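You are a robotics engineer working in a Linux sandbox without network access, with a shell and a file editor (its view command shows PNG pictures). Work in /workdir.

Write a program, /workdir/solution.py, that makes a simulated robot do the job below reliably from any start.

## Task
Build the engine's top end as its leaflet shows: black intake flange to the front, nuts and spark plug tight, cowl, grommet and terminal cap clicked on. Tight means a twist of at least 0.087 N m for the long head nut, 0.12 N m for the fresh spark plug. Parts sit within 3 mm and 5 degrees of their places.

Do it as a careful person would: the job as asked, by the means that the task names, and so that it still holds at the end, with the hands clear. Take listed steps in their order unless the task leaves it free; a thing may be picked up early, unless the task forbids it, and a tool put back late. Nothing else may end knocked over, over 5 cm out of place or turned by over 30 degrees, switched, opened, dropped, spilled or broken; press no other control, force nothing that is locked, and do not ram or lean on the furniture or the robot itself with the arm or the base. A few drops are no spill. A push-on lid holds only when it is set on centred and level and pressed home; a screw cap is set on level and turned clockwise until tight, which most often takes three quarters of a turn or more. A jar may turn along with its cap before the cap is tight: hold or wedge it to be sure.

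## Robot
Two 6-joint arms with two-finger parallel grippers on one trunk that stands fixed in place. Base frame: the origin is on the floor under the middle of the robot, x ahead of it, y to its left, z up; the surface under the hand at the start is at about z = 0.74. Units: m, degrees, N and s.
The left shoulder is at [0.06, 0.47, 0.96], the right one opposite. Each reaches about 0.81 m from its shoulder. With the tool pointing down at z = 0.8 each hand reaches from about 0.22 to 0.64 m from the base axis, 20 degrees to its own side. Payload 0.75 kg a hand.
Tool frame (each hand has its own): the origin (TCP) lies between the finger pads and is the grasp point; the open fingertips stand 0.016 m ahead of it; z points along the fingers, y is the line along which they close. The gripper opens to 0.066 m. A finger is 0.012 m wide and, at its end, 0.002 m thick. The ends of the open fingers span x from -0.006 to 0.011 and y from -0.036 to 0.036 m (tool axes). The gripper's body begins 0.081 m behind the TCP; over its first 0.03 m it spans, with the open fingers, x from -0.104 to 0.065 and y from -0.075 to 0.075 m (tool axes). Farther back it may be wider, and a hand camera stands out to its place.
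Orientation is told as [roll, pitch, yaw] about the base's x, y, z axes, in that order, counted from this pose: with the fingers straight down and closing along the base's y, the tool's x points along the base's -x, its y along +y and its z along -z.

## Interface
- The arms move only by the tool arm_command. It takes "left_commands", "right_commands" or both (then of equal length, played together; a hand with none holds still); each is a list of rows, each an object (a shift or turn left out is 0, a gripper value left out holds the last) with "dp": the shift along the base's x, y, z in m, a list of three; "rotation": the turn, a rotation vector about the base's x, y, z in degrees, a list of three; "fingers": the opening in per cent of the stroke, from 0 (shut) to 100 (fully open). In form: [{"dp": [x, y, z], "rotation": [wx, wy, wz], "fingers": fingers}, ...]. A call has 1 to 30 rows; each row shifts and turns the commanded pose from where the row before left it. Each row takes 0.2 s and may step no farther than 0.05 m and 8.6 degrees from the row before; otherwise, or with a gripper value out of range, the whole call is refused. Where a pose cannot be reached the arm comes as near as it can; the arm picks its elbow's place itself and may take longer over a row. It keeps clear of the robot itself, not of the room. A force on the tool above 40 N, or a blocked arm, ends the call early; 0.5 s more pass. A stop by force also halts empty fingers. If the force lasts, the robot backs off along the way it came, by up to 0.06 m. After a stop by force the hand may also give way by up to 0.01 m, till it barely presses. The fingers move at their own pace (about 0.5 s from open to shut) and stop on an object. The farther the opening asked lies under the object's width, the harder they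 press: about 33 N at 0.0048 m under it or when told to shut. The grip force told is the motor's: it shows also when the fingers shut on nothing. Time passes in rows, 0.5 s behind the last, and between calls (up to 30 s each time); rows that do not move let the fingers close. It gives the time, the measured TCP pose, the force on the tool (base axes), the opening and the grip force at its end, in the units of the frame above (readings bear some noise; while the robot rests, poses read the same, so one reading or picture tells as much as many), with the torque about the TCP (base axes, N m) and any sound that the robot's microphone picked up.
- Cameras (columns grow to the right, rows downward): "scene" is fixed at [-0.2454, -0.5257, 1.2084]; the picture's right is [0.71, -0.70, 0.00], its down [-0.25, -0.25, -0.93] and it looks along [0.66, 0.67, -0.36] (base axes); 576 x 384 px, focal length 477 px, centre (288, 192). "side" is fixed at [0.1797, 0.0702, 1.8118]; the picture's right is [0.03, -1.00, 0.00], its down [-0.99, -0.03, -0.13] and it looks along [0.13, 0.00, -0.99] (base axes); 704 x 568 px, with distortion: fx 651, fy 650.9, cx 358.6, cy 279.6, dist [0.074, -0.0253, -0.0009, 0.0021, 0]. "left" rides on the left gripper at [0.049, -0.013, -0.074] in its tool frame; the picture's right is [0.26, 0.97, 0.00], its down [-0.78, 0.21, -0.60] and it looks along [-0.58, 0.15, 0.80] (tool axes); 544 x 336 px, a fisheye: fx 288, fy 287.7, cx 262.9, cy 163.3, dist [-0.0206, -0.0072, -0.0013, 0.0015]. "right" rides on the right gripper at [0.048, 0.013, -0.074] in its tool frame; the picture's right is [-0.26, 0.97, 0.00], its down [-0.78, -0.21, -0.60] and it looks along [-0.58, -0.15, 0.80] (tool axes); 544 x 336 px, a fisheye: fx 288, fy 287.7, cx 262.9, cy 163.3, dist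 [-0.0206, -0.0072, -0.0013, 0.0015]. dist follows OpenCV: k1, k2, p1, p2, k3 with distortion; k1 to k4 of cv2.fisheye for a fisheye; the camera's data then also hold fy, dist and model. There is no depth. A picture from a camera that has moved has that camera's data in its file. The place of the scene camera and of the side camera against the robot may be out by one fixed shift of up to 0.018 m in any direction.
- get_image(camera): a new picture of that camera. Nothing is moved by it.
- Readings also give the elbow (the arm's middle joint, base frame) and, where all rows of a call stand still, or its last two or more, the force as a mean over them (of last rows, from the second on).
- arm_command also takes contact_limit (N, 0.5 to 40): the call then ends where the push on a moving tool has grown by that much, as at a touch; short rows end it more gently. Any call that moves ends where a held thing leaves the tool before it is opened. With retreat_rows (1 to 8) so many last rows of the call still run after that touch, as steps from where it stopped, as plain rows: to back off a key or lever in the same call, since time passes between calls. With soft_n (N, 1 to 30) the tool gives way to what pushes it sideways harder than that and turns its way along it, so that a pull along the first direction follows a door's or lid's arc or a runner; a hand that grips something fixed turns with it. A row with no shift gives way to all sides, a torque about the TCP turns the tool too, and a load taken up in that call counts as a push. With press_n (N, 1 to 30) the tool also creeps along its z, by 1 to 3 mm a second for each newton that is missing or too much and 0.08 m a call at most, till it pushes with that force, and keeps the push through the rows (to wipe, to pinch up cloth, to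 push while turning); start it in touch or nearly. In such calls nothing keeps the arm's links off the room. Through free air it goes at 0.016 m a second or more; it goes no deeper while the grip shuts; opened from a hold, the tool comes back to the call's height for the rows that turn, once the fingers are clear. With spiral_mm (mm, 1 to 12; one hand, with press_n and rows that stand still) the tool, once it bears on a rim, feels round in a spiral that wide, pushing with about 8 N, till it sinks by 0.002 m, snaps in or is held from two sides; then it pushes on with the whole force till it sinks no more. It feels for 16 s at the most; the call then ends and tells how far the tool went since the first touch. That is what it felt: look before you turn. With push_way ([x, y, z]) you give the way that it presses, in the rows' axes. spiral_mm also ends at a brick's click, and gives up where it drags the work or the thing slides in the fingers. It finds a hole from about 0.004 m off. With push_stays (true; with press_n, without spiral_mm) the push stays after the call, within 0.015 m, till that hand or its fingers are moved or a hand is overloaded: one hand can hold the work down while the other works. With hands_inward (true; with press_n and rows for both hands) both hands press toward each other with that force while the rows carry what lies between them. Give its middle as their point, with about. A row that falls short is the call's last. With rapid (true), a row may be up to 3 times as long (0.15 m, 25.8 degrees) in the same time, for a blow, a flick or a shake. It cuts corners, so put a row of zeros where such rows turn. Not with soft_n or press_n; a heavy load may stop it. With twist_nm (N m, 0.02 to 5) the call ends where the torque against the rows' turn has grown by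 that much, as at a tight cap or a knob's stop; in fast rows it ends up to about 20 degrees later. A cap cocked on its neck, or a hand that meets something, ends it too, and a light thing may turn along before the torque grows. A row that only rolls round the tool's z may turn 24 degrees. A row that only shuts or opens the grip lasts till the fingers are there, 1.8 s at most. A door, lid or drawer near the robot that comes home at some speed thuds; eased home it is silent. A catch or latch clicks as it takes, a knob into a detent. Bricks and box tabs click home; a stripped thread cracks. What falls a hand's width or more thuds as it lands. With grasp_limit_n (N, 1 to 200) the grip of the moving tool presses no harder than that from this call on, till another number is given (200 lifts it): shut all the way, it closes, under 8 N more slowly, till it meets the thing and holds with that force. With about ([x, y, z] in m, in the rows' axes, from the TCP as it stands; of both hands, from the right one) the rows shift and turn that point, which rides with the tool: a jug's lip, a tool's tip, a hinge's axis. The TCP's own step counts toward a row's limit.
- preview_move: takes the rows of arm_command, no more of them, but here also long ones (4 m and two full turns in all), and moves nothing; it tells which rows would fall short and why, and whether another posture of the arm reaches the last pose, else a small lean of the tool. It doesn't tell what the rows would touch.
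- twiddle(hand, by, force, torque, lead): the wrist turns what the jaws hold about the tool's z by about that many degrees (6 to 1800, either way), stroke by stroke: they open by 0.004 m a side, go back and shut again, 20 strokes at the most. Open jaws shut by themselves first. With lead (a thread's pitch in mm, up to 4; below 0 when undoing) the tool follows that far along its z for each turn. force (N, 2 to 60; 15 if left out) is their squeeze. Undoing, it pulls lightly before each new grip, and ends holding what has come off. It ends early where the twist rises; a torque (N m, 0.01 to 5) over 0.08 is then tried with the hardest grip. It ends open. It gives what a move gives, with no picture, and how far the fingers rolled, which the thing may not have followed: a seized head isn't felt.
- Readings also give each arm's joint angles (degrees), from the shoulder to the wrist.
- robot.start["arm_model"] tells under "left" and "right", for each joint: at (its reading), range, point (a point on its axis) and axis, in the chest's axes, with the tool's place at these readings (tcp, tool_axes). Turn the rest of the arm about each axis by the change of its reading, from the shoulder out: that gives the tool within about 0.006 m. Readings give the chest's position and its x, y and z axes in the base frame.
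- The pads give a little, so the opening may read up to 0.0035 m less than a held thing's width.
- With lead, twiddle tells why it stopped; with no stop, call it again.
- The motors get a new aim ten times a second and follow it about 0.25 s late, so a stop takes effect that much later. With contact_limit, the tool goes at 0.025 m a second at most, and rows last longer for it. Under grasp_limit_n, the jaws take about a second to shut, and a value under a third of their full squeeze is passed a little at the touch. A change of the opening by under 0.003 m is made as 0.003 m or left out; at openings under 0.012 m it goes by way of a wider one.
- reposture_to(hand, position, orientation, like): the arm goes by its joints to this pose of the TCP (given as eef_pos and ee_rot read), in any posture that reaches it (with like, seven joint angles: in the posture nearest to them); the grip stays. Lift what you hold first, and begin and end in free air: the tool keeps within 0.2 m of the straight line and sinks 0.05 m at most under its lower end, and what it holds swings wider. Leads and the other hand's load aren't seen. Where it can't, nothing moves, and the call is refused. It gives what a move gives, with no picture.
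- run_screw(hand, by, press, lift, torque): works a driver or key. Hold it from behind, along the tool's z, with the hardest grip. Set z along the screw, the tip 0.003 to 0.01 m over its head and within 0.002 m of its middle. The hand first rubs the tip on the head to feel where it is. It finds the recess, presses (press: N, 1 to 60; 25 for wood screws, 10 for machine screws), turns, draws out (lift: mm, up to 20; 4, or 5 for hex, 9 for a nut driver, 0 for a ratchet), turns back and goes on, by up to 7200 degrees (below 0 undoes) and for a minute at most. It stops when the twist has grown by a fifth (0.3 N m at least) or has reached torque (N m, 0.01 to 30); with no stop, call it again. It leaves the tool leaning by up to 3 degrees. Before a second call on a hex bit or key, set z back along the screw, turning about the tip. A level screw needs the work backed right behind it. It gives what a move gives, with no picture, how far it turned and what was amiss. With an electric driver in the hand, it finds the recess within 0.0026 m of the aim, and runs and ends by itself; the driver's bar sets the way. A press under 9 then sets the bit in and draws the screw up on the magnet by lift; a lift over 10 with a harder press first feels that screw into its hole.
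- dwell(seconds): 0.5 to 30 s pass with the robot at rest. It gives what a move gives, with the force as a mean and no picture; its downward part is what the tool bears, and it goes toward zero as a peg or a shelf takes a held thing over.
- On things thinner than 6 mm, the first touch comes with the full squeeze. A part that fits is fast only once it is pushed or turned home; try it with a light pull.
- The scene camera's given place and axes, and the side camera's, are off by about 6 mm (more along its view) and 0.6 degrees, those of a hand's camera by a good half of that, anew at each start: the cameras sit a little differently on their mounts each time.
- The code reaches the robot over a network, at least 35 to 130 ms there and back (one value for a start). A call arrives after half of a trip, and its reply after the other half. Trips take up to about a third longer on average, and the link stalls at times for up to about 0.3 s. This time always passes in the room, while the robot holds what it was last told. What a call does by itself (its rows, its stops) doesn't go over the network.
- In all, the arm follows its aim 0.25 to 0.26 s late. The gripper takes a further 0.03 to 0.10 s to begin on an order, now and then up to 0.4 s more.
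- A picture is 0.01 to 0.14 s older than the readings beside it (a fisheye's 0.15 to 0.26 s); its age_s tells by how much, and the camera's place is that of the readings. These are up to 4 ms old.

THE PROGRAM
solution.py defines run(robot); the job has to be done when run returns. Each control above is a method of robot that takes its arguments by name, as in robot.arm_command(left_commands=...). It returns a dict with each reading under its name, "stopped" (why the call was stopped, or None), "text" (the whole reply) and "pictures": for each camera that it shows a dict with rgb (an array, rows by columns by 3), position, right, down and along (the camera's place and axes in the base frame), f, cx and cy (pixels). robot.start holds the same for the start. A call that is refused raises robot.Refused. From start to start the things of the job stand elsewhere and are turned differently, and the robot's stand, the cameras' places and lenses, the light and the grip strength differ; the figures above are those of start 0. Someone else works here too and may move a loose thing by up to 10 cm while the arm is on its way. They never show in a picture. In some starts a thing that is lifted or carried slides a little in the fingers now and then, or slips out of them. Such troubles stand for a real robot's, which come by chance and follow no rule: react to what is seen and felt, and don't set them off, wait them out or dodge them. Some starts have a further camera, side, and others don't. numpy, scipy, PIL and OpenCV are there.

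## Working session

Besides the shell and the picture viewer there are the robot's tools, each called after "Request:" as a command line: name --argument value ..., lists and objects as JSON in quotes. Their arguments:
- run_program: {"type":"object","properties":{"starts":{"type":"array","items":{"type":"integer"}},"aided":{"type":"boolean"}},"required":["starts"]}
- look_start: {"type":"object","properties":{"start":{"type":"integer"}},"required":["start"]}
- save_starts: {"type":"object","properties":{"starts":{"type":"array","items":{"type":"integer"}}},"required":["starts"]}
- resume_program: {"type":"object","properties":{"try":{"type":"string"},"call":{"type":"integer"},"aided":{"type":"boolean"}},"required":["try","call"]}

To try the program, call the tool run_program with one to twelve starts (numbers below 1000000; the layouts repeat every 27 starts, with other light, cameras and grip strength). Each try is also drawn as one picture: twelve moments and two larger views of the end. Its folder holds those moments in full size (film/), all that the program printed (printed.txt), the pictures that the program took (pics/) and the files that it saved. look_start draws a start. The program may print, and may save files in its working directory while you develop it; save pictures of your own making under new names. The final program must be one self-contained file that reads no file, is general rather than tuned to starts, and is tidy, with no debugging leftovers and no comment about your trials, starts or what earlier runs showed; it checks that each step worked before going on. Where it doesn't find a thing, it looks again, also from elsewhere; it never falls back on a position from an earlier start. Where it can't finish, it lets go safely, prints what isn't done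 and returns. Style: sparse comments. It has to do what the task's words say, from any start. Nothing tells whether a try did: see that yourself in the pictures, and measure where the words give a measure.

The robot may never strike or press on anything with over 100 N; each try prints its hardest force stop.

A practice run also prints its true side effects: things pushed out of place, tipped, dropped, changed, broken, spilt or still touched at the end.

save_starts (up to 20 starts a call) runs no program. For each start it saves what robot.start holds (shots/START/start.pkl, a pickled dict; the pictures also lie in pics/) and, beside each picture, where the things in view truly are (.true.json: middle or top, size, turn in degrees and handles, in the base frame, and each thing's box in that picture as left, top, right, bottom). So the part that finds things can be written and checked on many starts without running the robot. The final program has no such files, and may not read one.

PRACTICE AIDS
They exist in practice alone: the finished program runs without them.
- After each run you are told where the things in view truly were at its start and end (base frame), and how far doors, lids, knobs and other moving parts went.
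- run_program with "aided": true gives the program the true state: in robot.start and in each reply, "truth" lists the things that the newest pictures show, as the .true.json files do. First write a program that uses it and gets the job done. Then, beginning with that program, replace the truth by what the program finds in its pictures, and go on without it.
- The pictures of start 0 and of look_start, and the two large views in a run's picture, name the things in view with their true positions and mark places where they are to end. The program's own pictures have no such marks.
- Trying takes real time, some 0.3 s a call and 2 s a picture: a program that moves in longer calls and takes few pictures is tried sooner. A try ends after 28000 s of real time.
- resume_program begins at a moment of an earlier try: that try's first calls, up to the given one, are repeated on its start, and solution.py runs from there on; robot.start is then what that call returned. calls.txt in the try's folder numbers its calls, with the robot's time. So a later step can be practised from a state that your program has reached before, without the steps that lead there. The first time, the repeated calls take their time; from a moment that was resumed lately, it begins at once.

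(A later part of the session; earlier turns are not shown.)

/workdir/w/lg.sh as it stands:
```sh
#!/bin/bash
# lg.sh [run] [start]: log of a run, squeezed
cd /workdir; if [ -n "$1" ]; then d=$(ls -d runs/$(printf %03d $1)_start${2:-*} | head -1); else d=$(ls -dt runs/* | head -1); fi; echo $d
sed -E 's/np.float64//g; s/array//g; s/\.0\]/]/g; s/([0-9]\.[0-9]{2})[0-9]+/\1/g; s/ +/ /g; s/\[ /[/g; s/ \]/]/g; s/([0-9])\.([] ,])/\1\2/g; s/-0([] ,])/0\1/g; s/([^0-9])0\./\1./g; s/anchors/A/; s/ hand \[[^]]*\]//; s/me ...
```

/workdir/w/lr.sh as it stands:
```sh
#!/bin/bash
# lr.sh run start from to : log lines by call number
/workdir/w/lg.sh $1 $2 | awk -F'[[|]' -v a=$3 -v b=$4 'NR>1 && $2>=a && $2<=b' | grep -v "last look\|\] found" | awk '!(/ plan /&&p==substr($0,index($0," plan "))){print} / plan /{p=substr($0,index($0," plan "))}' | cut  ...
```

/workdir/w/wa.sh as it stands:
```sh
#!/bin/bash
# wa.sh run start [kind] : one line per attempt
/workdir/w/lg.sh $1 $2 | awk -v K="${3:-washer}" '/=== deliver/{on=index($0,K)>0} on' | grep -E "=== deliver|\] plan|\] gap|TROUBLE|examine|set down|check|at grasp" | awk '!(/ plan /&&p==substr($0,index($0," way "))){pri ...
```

```bash
cd /workdir; for s in 250 252 267; do echo == $s; w/wa.sh 52 $s washer 230; done
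```

```text
== 250

#4@577|119 right 26 pick 25 way 16 tilt 36 ; ex .89 l2 TRUE[-155 -291 16] err[-.2 -.4 -.1] tilt 0; right 25 pick 14 way 6 tilt 24 ; [1 .3 .2]; gap 13.4 9.8 miss [1.5 .4 -.3]; SEAT .32; !is not on its seat; 
#4@651|132 right 15 pick 15 way 15 tilt 30 ; ex .9 l1 TRUE[-155 -159 16] err[-.4 0 -.1] tilt 0; [-1.1 -.4 -.8]; gap 13.4 9.8 miss [-1.1 .1 -1.3]; SEAT .48; 
#5@716|145 right 60 pick 19 way 70 tilt 0 stage [-156 -203 15]; ex .96 l2 TRUE[-158 -217 7] err[-.7 -.6 -.2] tilt 0; gap 13.4 10.4 miss [1.2 1 -.5]; SET; 
#5@752|148 right 5 pick 5 way 12 tilt 12 ; ex .89 l2 TRUE[-154 -203 16] err[-.3 -.2 -.2] tilt 0; [-1.2 -.4 -.8]; [.5 .6 0]; gap 13.4 9.9 miss [.4 -.4 -1]; !has turned in the fingers; SET; 
#5@814|157 right 8 pick 7 way 12 tilt 12 ; ex .9 l2 TRUE[-154 -159 16] err[-.9 .3 -.1] tilt 0; [-.5 .7 -.1]; gap 12.6 11.7 miss [.9 .2 -.7]; SEAT .71; 
#6@888|170 right 58 pick 52 way 37 tilt 36 ; ex .65 l50 TRUE[-157 -256 12] err[-.2 -.5 -.4] tilt 47; [.4 -.5 -.2]; gap 13.4 9.7 miss [.6 -.6 -.4]; !has turned in the fingers; SET; 
#6@950|179 right 68 pick 15 way 63 tilt 0 stage [-155 -159 15]; ex .92 l1 TRUE[-174 15 1] err[-1.2 .2 -.4] tilt 0; gap 13.4 9.8 miss [.8 1.2 1.4]; SET; 
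#6@986|182 right 20 pick 12 way 14 tilt 24 ; ex .9 l1 TRUE[-155 -159 16] err[-.2 .2 -.2] tilt 0; [0 1.5 .2]; [.1 .2 -.5]; gap 12.6 10.5 miss [-.8 .2 -1.7]; !has turned in the fingers; SET; 

== 252

#4@485|109 right 11 pick 11 way 13 tilt 18 ; ex .9 l2 TRUE[-155 -203 16] err[-.8 -.4 -.2] tilt 0; [-.3 1.3 .1]; [-.6 0 -.1]; gap 13.4 10.2 miss [.2 .6 -.3]; SEAT .61; 
#5@545|120 right 2 pick 2 way 10 tilt 0 ; ex .91 l1 TRUE[-155 -159 16] err[-.8 -.3 -.3] tilt 0; [.5 .4 .1]; gap 13.4 10.0 miss [-.2 -.4 -1.4]; SEAT .69; 
#6@597|131 right 12 pick 10 way 12 tilt 12 ; ex .9 l1 TRUE[-155 -291 16] err[-1 -.2 -.3] tilt 0; right 12 pick 8 way 8 tilt 12 ; [1 -.2 .5]; gap 13.4 9.3 miss [.6 -.7 -.4]; SEAT .25; !is not on its seat; 
#6@665|142 right 27 pick 24 way 36 tilt 30 ; ex .9 l30 TRUE[-158 -258 10] err[-1.4 -.2 .4] tilt 31; right 23 pick 21 way 34 tilt 18 ; [-.6 .9 .2]; gap .0 12.6 miss [3.9 1.3 .9]; !missed; 
#6@690|145 right 22 pick 20 way 34 tilt 18 ; ex .44 l55 TRUE[-143 -258 7] err[-19.4 2.1 4.3] tilt 0; right 75 pick 72 way 22 tilt 54 ; !seems to have moved; 
#6@703|148 right 80 pick 76 way 21 tilt 60 ; examine washer right [] TRUE[-143 -258 7] err[-18.8 2.3 4.1] tilt 0; !is no longer where it was; 
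#6@713|150 right 62 pick 17 way 63 tilt 0 stage [-155 -159 15]; ex .96 l2 TRUE[-143 -258 7] err[-1.7 -.6 -.5] tilt 0; right 71 pick 26 way 70 tilt 0 stage [-155 -159 15]; gap 12.5 10.6 miss [.3 .4 -1.2]; SET; 
#6@777|157 right 14 pick 12 way 12 tilt 12 ; ex .89 l0 TRUE[-155 -159 16] err[-1.3 -.3 -.4] tilt 0; [.6 -.3 .2]; gap 12.5 9.9 miss [1.3 .7 -.2]; SEAT .68; 
#7@837|168 right 45 pick 43 way 37 tilt 36 ; examine washer right [] TRUE[-20 -20 148] err[-141.4 -280 -136.7] tilt 0; !is no longer where it was; 
#7@865|174 right 41 pick 39 way 37 tilt 36 ; examine washer right [] TRUE[-20 -20 148] err[-140.2 -280 -136.7] tilt 0; !is no longer where it was; 
#7@908|184 right 40 pick 37 way 37 tilt 36 ; examine washer right [] TRUE[-20 -20 148] err[-141.2 -280.4 -136.7] tilt 0; !is no longer where it was; 
#7@951|194 right 73 pick 70 way 36 tilt 30 ; examine washer right [] TRUE[-20 -20 148] err[-139.6 -279.3 -137.8] tilt 0; !is no longer where it was; 
#7@1255|262 right 62 pick 59 way 37 tilt 36 ; ex .47 l55 TRUE[-20 -20 148] err[-141.3 -131.2 -136.5] tilt 0; right 95 pick 91 way 38 tilt 42 ; !seems to have moved; 
#7@1285|269 right 70 pick 66 way 39 tilt 48 ; ex .45 l55 TRUE[-20 -20 148] err[-141.1 -131.1 -136] tilt 0; right 108 pick 61 way 66 tilt 12 stage [-155 -159 15]; gap 11.2 .3 miss [-.1 1 -3.2]; SET; 

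== 267

#4@657|129 right 114 pick 6 way 12 tilt 12 stage [-126 -88 0]; ex .88 l2 TRUE[-155 -291 16] err[-.7 -.1 -.1] tilt 0; [-.2 .1 -1.1]; gap 13.5 9.9 miss [.1 -.3 -1.5]; SET; 
#4@690|132 left 49 pick 47 way 10 tilt 0 ; ex .86 l4 TRUE[-125 -87 1] err[.3 .4 -.7] tilt 0; left 57 pick 18 way 63 tilt 0 stage [-136 286 15]; gap 12.6 6.8 miss [-1.3 -4.1 2.2]; SET; 
#4@725|135 left 5 pick 3 way 10 tilt 0 ; ex .91 l3 TRUE[-134 284 16] err[-.4 .3 .2] tilt 0; [-1.7 1 -.2]; [1.3 -.2 .3]; gap 13.2 9.7 miss [.8 -.6 -.6]; SEAT .62; 
#5@784|146 left 7 pick 4 way 11 tilt 6 ; ex .87 l4 TRUE[-161 -159 16] err[-.4 -.2 -.2] tilt 0; left 6 pick 4 way 10 tilt 0 ; [-.6 1.3 -2.1]; [-.4 .7 -.6]; gap 13.5 10.4 miss [.6 -1.4 -.3]; !does not show in the fingers; !slipped; 
#5@861|157 right 64 pick 23 way 63 tilt 0 stage [-156 -159 15]; ex .95 l3 TRUE[-152 -260 7] err[-1 .2 0] tilt 0; gap 12.6 5.7 miss [.4 .5 -.8]; SET; 
#5@897|160 left 9 pick 7 way 10 tilt 0 ; ex .9 l5 TRUE[-155 -158 16] err[-.4 .3 -.1] tilt 0; [.8 -1.4 1.6]; [-.7 1.9 -2.9]; [-.2 .8 -.7]; gap 12.6 10.6 miss [-1.9 .3 -3.6]; !has turned in the fingers; !slipped; 
#6@965|169 right 90 pick 51 way 64 tilt 0 stage [-156 -159 15]; ex .66 l47 TRUE[-150 -212 11] err[-.7 0 .7] tilt 46; right 81 pick 41 way 37 tilt 36 stage [-156 -159 15]; [.5 .2 5.1]; [.7 .4 4.9]; [-.5 .1 5]; [.7 .8 4.9]; gap 17.7
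#6@1011|172 right 76 pick 36 way 36 tilt 30 stage [-156 -159 15]; ex .71 l47 TRUE[-150 -212 11] err[-.7 -.4 1] tilt 46; [.5 .4 4.4]; [.7 -.4 1.2]; gap 13.2 9.9 miss [1.8 -.3 -.4]; SET; 
#6@1059|175 left 3 pick 3 way 10 tilt 0 ; ex .86 l3 TRUE[-154 -159 16] err[.3 .1 -.2] tilt 0; [-.6 1.2 -2]; [.1 -.3 .1]; gap 13.2 9.9 miss [.4 -.2 .1]; !does not show in the fingers; SET; 
#6@1129|184 left 2 pick 2 way 10 tilt 0 ; ex .92 l3 TRUE[-135 165 16] err[-.1 .6 .2] tilt 0; [-.1 1 -.3]; gap 12.6 10.7 miss [.5 .2 -.5]; SEAT .43; 
#7@1199|197 right 94 pick 54 way 36 tilt 30 stage [-156 -159 15]; examine washer right [] TRUE[-12 -29 146] err[-144.4 -270.7 -135.8] tilt 180; !is no longer where it was; 
```

```bash
cd /workdir; w/lr.sh 52 250 600 660 170; w/lr.sh 52 250 770 803 170;  w/lr.sh 52 252 630 666 170
```

```text
[605|122] watch [200 10 -106 -40] 48
[610|124] M .64/55 .34/71 A .68 .51 grip [-1.7 -2.8 -1.3 -1.6 -.2 2.2] at [19.4 19 170.9] lean 4.1 gap 13.4 F [1 0 0] TRUE[19 19 172] err[.4 0 -.3] tilt 0
[615|126] M .53/57 .47/68 A .65 .53 grip [-2 .1 -1.2 .4 .1 -.3] at [19.7 20.5 167.1] lean 2.5 gap 13.4 F [9 5 0] TRUE[20 20 168] err[-.4 .5 -.1] tilt 4
[625|126] hover [.2 -.1 -.3 .9 0 5.4]
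[629|128] M .73/60 .44/62 A .66 .52 grip [1.6 -.2 .8 -.4 -.3 .7] at [19 20.4 151.3] lean 2.0 gap 13.4 F [2 1 2] TRUE[20 20 153] err[-1 .3 -.9] tilt 9
[637|130] doubt .37 [.1 -.5 9.7] 12
[651|132] check washer .32 [-.1 0 .1] lean 1.0 yaw -121 TRUE[20 20 148] err[-.1 0 -.8] tilt 0
[651|132] TROUBLE the washer is not on its seat
[651|132] === deliver 4 washer t=779 real 1141
[651|132] plan washer right cost 15 direct 15 pick 15 way 15 w 14 end 0 tilt 30 
[660|134] examine washer right [((.9), ([.22, .22, -.2]), 1)] TRUE[-155 -159 16] err[-.4 0 -.1] tilt 0
[660|134] plan washer right cost 13 direct 13 pick 13 way 15 w 14 end 0 tilt 30 
[775|151] at grasp [-1.2 -.4 -.8] F [-2 -1 2]
[778|151] at grasp [.5 .6 0] F [-1 0 2]
[779|151] gap 13.4 for 14 force 9.9 miss [.4 -.4 -1]
[783|151] watch [200 10 -111 -40] 61
[788|153] M .51/63 .52/81 A .74 .55 grip [0 -10.8 -.3 -2.8 -.5 4.7] at [-15.7 -17.6 167.9] lean 10.8 gap 13.4 F [-1 -1 -1] TRUE[-18 -20 172] err[2.1 2.3 -3.3] tilt 0
[790|153] hover [3.6 -3.2 -.1 -.2 0 2.2]
[794|155] M .71/62 .49/65 A .66 .54 grip [-1 10.4 .5 2 .3 -3.2] at [-21.7 -20.7 158.4] lean 6.0 gap 13.4 F [-2 -1 0] TRUE[-22 -21 160] err[.3 .3 -.8] tilt 6
[797|155] hover [.3 -.1 -.3 .1 .3 4.4]
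[801|157] M .75/57 .31/42 A .67 .54 grip [.6 -30.2 0 0 .2 -1.6] at [-20.8 -20.4 154] lean 30.3 gap 13.4 F [0 0 2] TRUE[-21 -20 155] err[-.1 -.7 -.3] tilt 40
[803|157] TROUBLE the washer has turned in the fingers
[633|136] M .64/58 .70/81 A .70 .54 grip [3.7 -9 1.4 -2.3 -.7 5.7] at [-20 19.9 164.8] lean 10.2 gap 13.4 F [-2 -3 -3] TRUE[-19 19 171] err[-.9 .8 -5.5] tilt 0
[639|136] hover [0 -.3 0 0 .2 3.7]
[643|138] M .94/53 .39/38 A .73 .52 grip [3.1 -6.7 1.8 .6 -.2 -1.8] at [-19.2 19.8 154.5] lean 7.1 gap 13.4 F [0 1 1] TRUE[-19 19 159] err[-.1 .8 -3.7] tilt 11
[651|140] doubt .54 [.5 -1.3 16.2] 10
[665|142] check washer .25 [.6 .1 2.8] lean .7 yaw 163 TRUE[-12 13 148] err[-7.4 7.1 2] tilt 180
[665|142] TROUBLE the washer is not on its seat
[665|142] === deliver 6 washer t=794 real 1147
[665|142] plan washer right cost 27 direct 27 pick 24 way 36 w 14 end 0 tilt 30 
```

```bash
cd /workdir; cat w/sh.py | head -30; python w/sh.py 52 252 4 1 134-141; cp w/m.png w/m1.png; python w/sh.py 52 250 4 1 126-131 151-152; cat w/src/d_vision.py
```

```text
import sys,glob,cv2
sys.path.insert(0,'/workdir/w')
from mont import mont
# sh.py run start [cols scale] [indices]
run,start=int(sys.argv[1]),sys.argv[2]; cols=int(sys.argv[3]) if len(sys.argv)>3 else 4; sc=float(sys.argv[4]) if len(sys.argv)>4 else .8
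d='/workdir/runs/%03d_start%s/'%(run,start); fs=[]
for a in sys.argv[5:]:
    k='v' if a[0]=='v' else 'o'; a=a.lstrip('vo'); r=a.split('-')
    for i in range(int(r[0]),int(r[-1])+1): fs+=glob.glob(d+'%s%04d.%s'%(k,i,'jpg' if k=='o' else 'png'))
fs=fs or sorted(glob.glob(d+'o*.jpg'))
ims=[cv2.imread(f)[::-1,::-1].copy() if f.endswith('png') else cv2.imread(f) for f in fs]
mont(ims,cols,'/workdir/w/m.png',sc,[f[-8:-4] if f.endswith('png') else '' for f in fs]); print(len(fs))
8
8


# ---------------------------------------------------------------- pictures

def sample(image, uv):
    uv = uv.astype(np.float32)
    return cv2.remap(image, uv[..., 0], uv[..., 1], cv2.INTER_CUBIC, borderMode=cv2.BORDER_REPLICATE)


class View:
    """A hand camera's picture, with the frames of the hand and the camera when it was taken."""
    BINS, PAD = 8, 70

    def __init__(self, picture, hand, mount, gap):
        self.rgb = np.ascontiguousarray(picture['rgb'])
        self.focal = np.array([picture['f'], picture.get('fy', picture['f'])])
        self.centre = np.array([picture['cx'], picture['cy']])
        self.bend = np.r_[np.asarray(picture['dist'])[3::-1], 1.0]
        self.size = np.array(self.rgb.shape[1::-1])
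        self.hand, self.gap = Frame(hand), gap
        self.camera = Frame(mount, parent=self.hand)
        self.tone = cv2.GaussianBlur(np.sqrt(self.rgb.astype(np.float32) + 8) * 16, (0, 0), 0.6)
        self.clear = self.clear_of_fingers()

    @property
    def eye(self):
        return self.camera.pose[:3, 3]

    def project(self, points):
        X = carry(inverse(self.camera.pose), points)
        r = norm(X[..., :2]) + 1e-9
        angle = np.arctan2(r, X[..., 2])
        return X[..., :2] * (angle * np.polyval(self.bend, np.minimum(angle, 1.4) ** 2) / r)[..., None] * self.focal + self.centre

    def ray(self, uv):
        x = (np.asarray(uv, float) - self.centre) / self.focal
        angle = r = norm(x)[..., None] + 1e-9
        for _ in range(5):
            angle = r / np.polyval(self.bend, angle ** 2)
        return np.concatenate([x / r * np.sin(angle), np.cos(angle)], -1) @ self.camera.pose[:3, :3].T

    def on_level(self, uv, z):
        way = self.ray(uv)
        return self.eye + way * (z - self.eye[2]) / np.minimum(way[..., 2:], -1e-3)

    @cached_property
    def tints(self):
        """Brightness, redness and blueness of each pixel as logarithms, counted from those of the table."""
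        rgb = np.log(cv2.GaussianBlur(self.rgb.astype(np.float32), (0, 0), 0.8) + 6)
        v, u = np.nonzero(self.clear[::6, ::6])
        x, y, _ = self.on_level(6 * np.c_[u, v], 0).T
        table = (np.abs(x + 30) < 180) & (np.abs(y - 30) < 330)
        r, g, b = np.moveaxis(rgb - np.median(rgb[6 * v, 6 * u][table | (table.sum() < 80)], 0), -1, 0)
        return np.stack([g, r - g, b - g], -1)

    @cached_property
    def bare(self):
        """Where the picture shows the bare table: wide, smooth patches of its colour."""
        tone = cv2.GaussianBlur(self.tone, (0, 0), 0.9)
        slope = norm(np.concatenate([cv2.Sobel(tone, -1, 1, 0), cv2.Sobel(tone, -1, 0, 1)], -1)) / 8
        light, red, blue = np.moveaxis(self.tints, -1, 0)
        smooth = self.clear & (slope < max(2.2, 3 * np.median(slope[self.clear])))
        smooth &= (np.abs(red) < 0.2) & (np.abs(blue) < 0.25) & (light > -0.9)
        smooth = cv2.morphologyEx(smooth.astype(np.uint8), cv2.MORPH_OPEN, np.ones((5, 5), np.uint8))
        labels = cv2.connectedComponents(smooth, connectivity=4)[1]
        area = np.bincount(labels.ravel())
        table = (area > 1500) & (np.abs(np.bincount(labels.ravel(), (blue - red).ravel())) < 0.12 * area)
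        return cv2.dilate(table[labels] * smooth, np.ones((3, 3), np.uint8)) > 0

    def clear_of_fingers(self):
        mask = np.zeros(self.size[::-1], np.uint8)
        for solid in finger_solids(self.gap):
            a, b = solid.corners[:, None], solid.corners[None]
            points = np.concatenate([(a + t * (b - a)).reshape(-1, 3) for t in (0, 0.25, 0.5)])
            uv = self.project(carry(self.hand.pose, points))
            cv2.fillConvexPoly(mask, cv2.convexHull(np.round(uv).astype(np.int32)), 1)
        mask = cv2.dilate(mask, np.ones((5, 5), np.uint8))
        v, u = np.indices(mask.shape)
        mask[norm((np.stack([u, v], -1) - self.centre) / self.focal) > LENS_RIM] = 1
        mask[:3] = mask[-3:] = mask[:, :3] = mask[:, -3:] = 1
        return mask == 0

    def at(self, image, uv):
        i = np.clip(np.round(uv).astype(int), 0, self.size - 1)
        return image[i[..., 1], i[..., 0]]

    def shows(self, uv):
        return self.at(self.clear, uv)

    def outline(self, body, blockers=()):
        """The body's edge points that this camera should see, as rows of point and tangent in the body's frame."""
        T = body.pose
        edges = body.shape.edges[body.shape.facing(carry(inverse(T), self.eye))]
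        edges = edges[self.shows(self.project(carry(T, edges[:, :3])))]
        for other in [body] + [b for b in blockers if b is not body]:
            back = inverse(other.pose)
            edges = edges[~other.shape.hides(carry(back @ T, edges[:, :3]), carry(back, self.eye))]
        return edges[:, :6]

    def across(self, T, edges):
        """World points, their pixels, the edges' normals in the picture and the pixel shift along these per mm."""
        P, tangent = carry(T, edges[:, :3]), edges[:, 3:6] @ T[:3, :3].T
        side = unit(np.cross(P - self.eye, tangent))
        uv, ahead, aside = self.project(np.stack([P, P + 0.1 * tangent, P + 0.1 * side]))
        normal = unit(ahead - uv)[:, ::-1] * [1, -1]
        return P, uv, normal, side * ((aside - uv) * normal).sum(1)[:, None] / 0.1

    def find_edges(self, uv, normal, reach):
        """Distance along each normal to the likeliest edge, and how much that edge counts."""
        steps = np.arange(-reach - 1, reach + 1.01, 0.5)
        line = uv[:, None] + steps[:, None] * normal[:, None]
        tangent = (normal[:, ::-1] * [1, -1])[:, None]
        a, b, c = (sample(self.tone, line + k * tangent) for k in (-1, 0, 1))
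        mean = (a + b + c) / 3
        G = norm(mean[:, 2:] - mean[:, :-2])
        straight = G[:, 1:-1] > 0.9 * norm(c - a)[:, 2:-2]
        peak = (G[:, 1:-1] >= G[:, 2:]) & (G[:, 1:-1] >= G[:, :-2]) & straight
        merit = peak * np.sqrt(G[:, 1:-1]) * np.exp(-0.5 * (steps[2:-2] / (0.8 * reach)) ** 2)
        rows, i = np.arange(len(uv)), merit.argmax(1) + 1
        before, top, after = G[rows, i - 1], G[rows, i], G[rows, i + 1]
        distance = steps[i + 1] + np.clip(0.25 * (before - after) / (before - 2 * top + after - 1e-9), -0.5, 0.5)
        return distance, (merit.max(1) > 0) * np.clip((top - 3) / 10, 0, 1)

    @cached_property
    def maps(self):
        """For each edge direction, how near every pixel is to such an edge, in per cent."""
        gx, gy = cv2.Sobel(self.tone, -1, 1, 0) / 8, cv2.Sobel(self.tone, -1, 0, 1) / 8
        xx, yy, xy = (gx * gx).sum(2), (gy * gy).sum(2), (gx * gy).sum(2)
        strength, angle = np.sqrt(xx + yy), 0.5 * np.arctan2(2 * xy, xx - yy)
        v, u = np.indices(strength.shape)
        here, step = np.stack([u, v], -1), np.stack([np.cos(angle), np.sin(angle)], -1)
        ridge = (strength >= sample(strength, here + step)) & (strength >= sample(strength, here - step))
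        edge = ridge * np.clip((strength - 2.5) / 7, 0, 1) * self.clear
        maps = []
        for k in range(self.BINS):
            match = edge * np.clip(3 * np.cos(2 * angle - 2 * np.pi * k / self.BINS) - 1.6, 0, 1)
            near = cv2.GaussianBlur(cv2.dilate(match.astype(np.float32), np.ones((2, 2), np.uint8), anchor=(0, 0)), (0, 0), 0.9)
            maps.append(np.pad(100 * np.where(self.clear, near, 0.15), self.PAD, constant_values=15))
        return np.array(maps).astype(np.uint8)

    def matches(self, T, edges, shifts):
        """How well an outline matches the picture at each of these shifts, in pixels."""
        _, uv, normal, _ = self.across(T, edges[::len(edges) // 160 + 1])
        k = np.round(np.arctan2(normal[:, 1], normal[:, 0]) / np.pi * self.BINS).astype(int) % self.BINS
        u, v = (np.clip(np.floor(uv).astype(int), 0, self.size - 1) + self.PAD).T
        du, dv = np.moveaxis(np.clip(np.round(shifts).astype(int), -self.PAD, self.PAD), -1, 0)
        _, rows, columns = self.maps.shape
        return self.maps.ravel()[((k * rows + v) * columns + u) + (dv * columns + du)[..., None]].mean(-1) / 100


def square_grid(reach, step=1.0):
    steps = step * np.arange(-int(reach / step), int(reach / step) + 1)
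    return np.stack(np.meshgrid(steps, steps, indexing='ij'), -1)


def refine(pairs, free, blockers=(), reaches=(4, 3, 2, 1.5, 1.5)):
    """Moves the free frames till, for each pair of a view and a body, the body's edges lie on the picture's.

    free maps a frame to (expected pose, spread of its six nudges). Gives the share of each body's edge
    points that each view confirms, with their number, and the information that the pictures hold.
    """
    frames = list(free)
    bodies = list(dict.fromkeys([body for _, body in pairs] + list(blockers)))
    support = {}
    for step, reach in enumerate(reaches):
        if step % 2 == 0:
            outlines = {(view, body): view.outline(body, bodies) for view, body in pairs}
        H, g = np.zeros((6 * len(frames),) * 2), np.zeros(6 * len(frames))
        for (view, body), edges in outlines.items():
            support[view, body] = 0.0, len(edges)
            if len(edges) < 4:
                continue
            P, uv, normal, slope = view.across(body.pose, edges)
            distance, trust = view.find_edges(uv, normal, reach)
            J = np.zeros((len(P), len(g)))
            for i, frame in enumerate(frames):
                sign = (frame in body.chain()) - (frame in view.camera.chain())
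                if sign:
                    axes = frame.parent.pose[:3, :3] if frame.parent else np.eye(3)
                    J[:, 6 * i:6 * i + 6] = sign * np.c_[np.radians(np.cross(P - frame.pose[:3, 3], slope)) @ axes, slope @ axes]
            weight = trust / (1 + (distance / (0.3 * reach)) ** 2) / (0.4 * reach) ** 2
            H += J.T @ (J * weight[:, None])
            g += J.T @ (weight * distance)
            support[view, body] = np.mean((trust > 0.15) & (np.abs(distance) < 0.8)), len(edges)
        if frames:
            prior = np.concatenate([np.asarray(free[f][1], float) ** -2 for f in frames])
            drift = np.concatenate([offset(f.local, free[f][0]) for f in frames])
            d = np.linalg.solve(H + np.diag(prior), g - prior * drift)
            for i, frame in enumerate(frames):
                frame.local = nudged(frame.local, d[6 * i:6 * i + 6])
    return support, H


def spread(degrees, mm):
    return np.r_[np.broadcast_to(degrees, 3), np.broadcast_to(mm, 3)]


def share(support):
    shares, counts = np.reshape(list(support.values()), (-1, 2)).T
    return shares @ counts / max(counts.sum(), 40)
```

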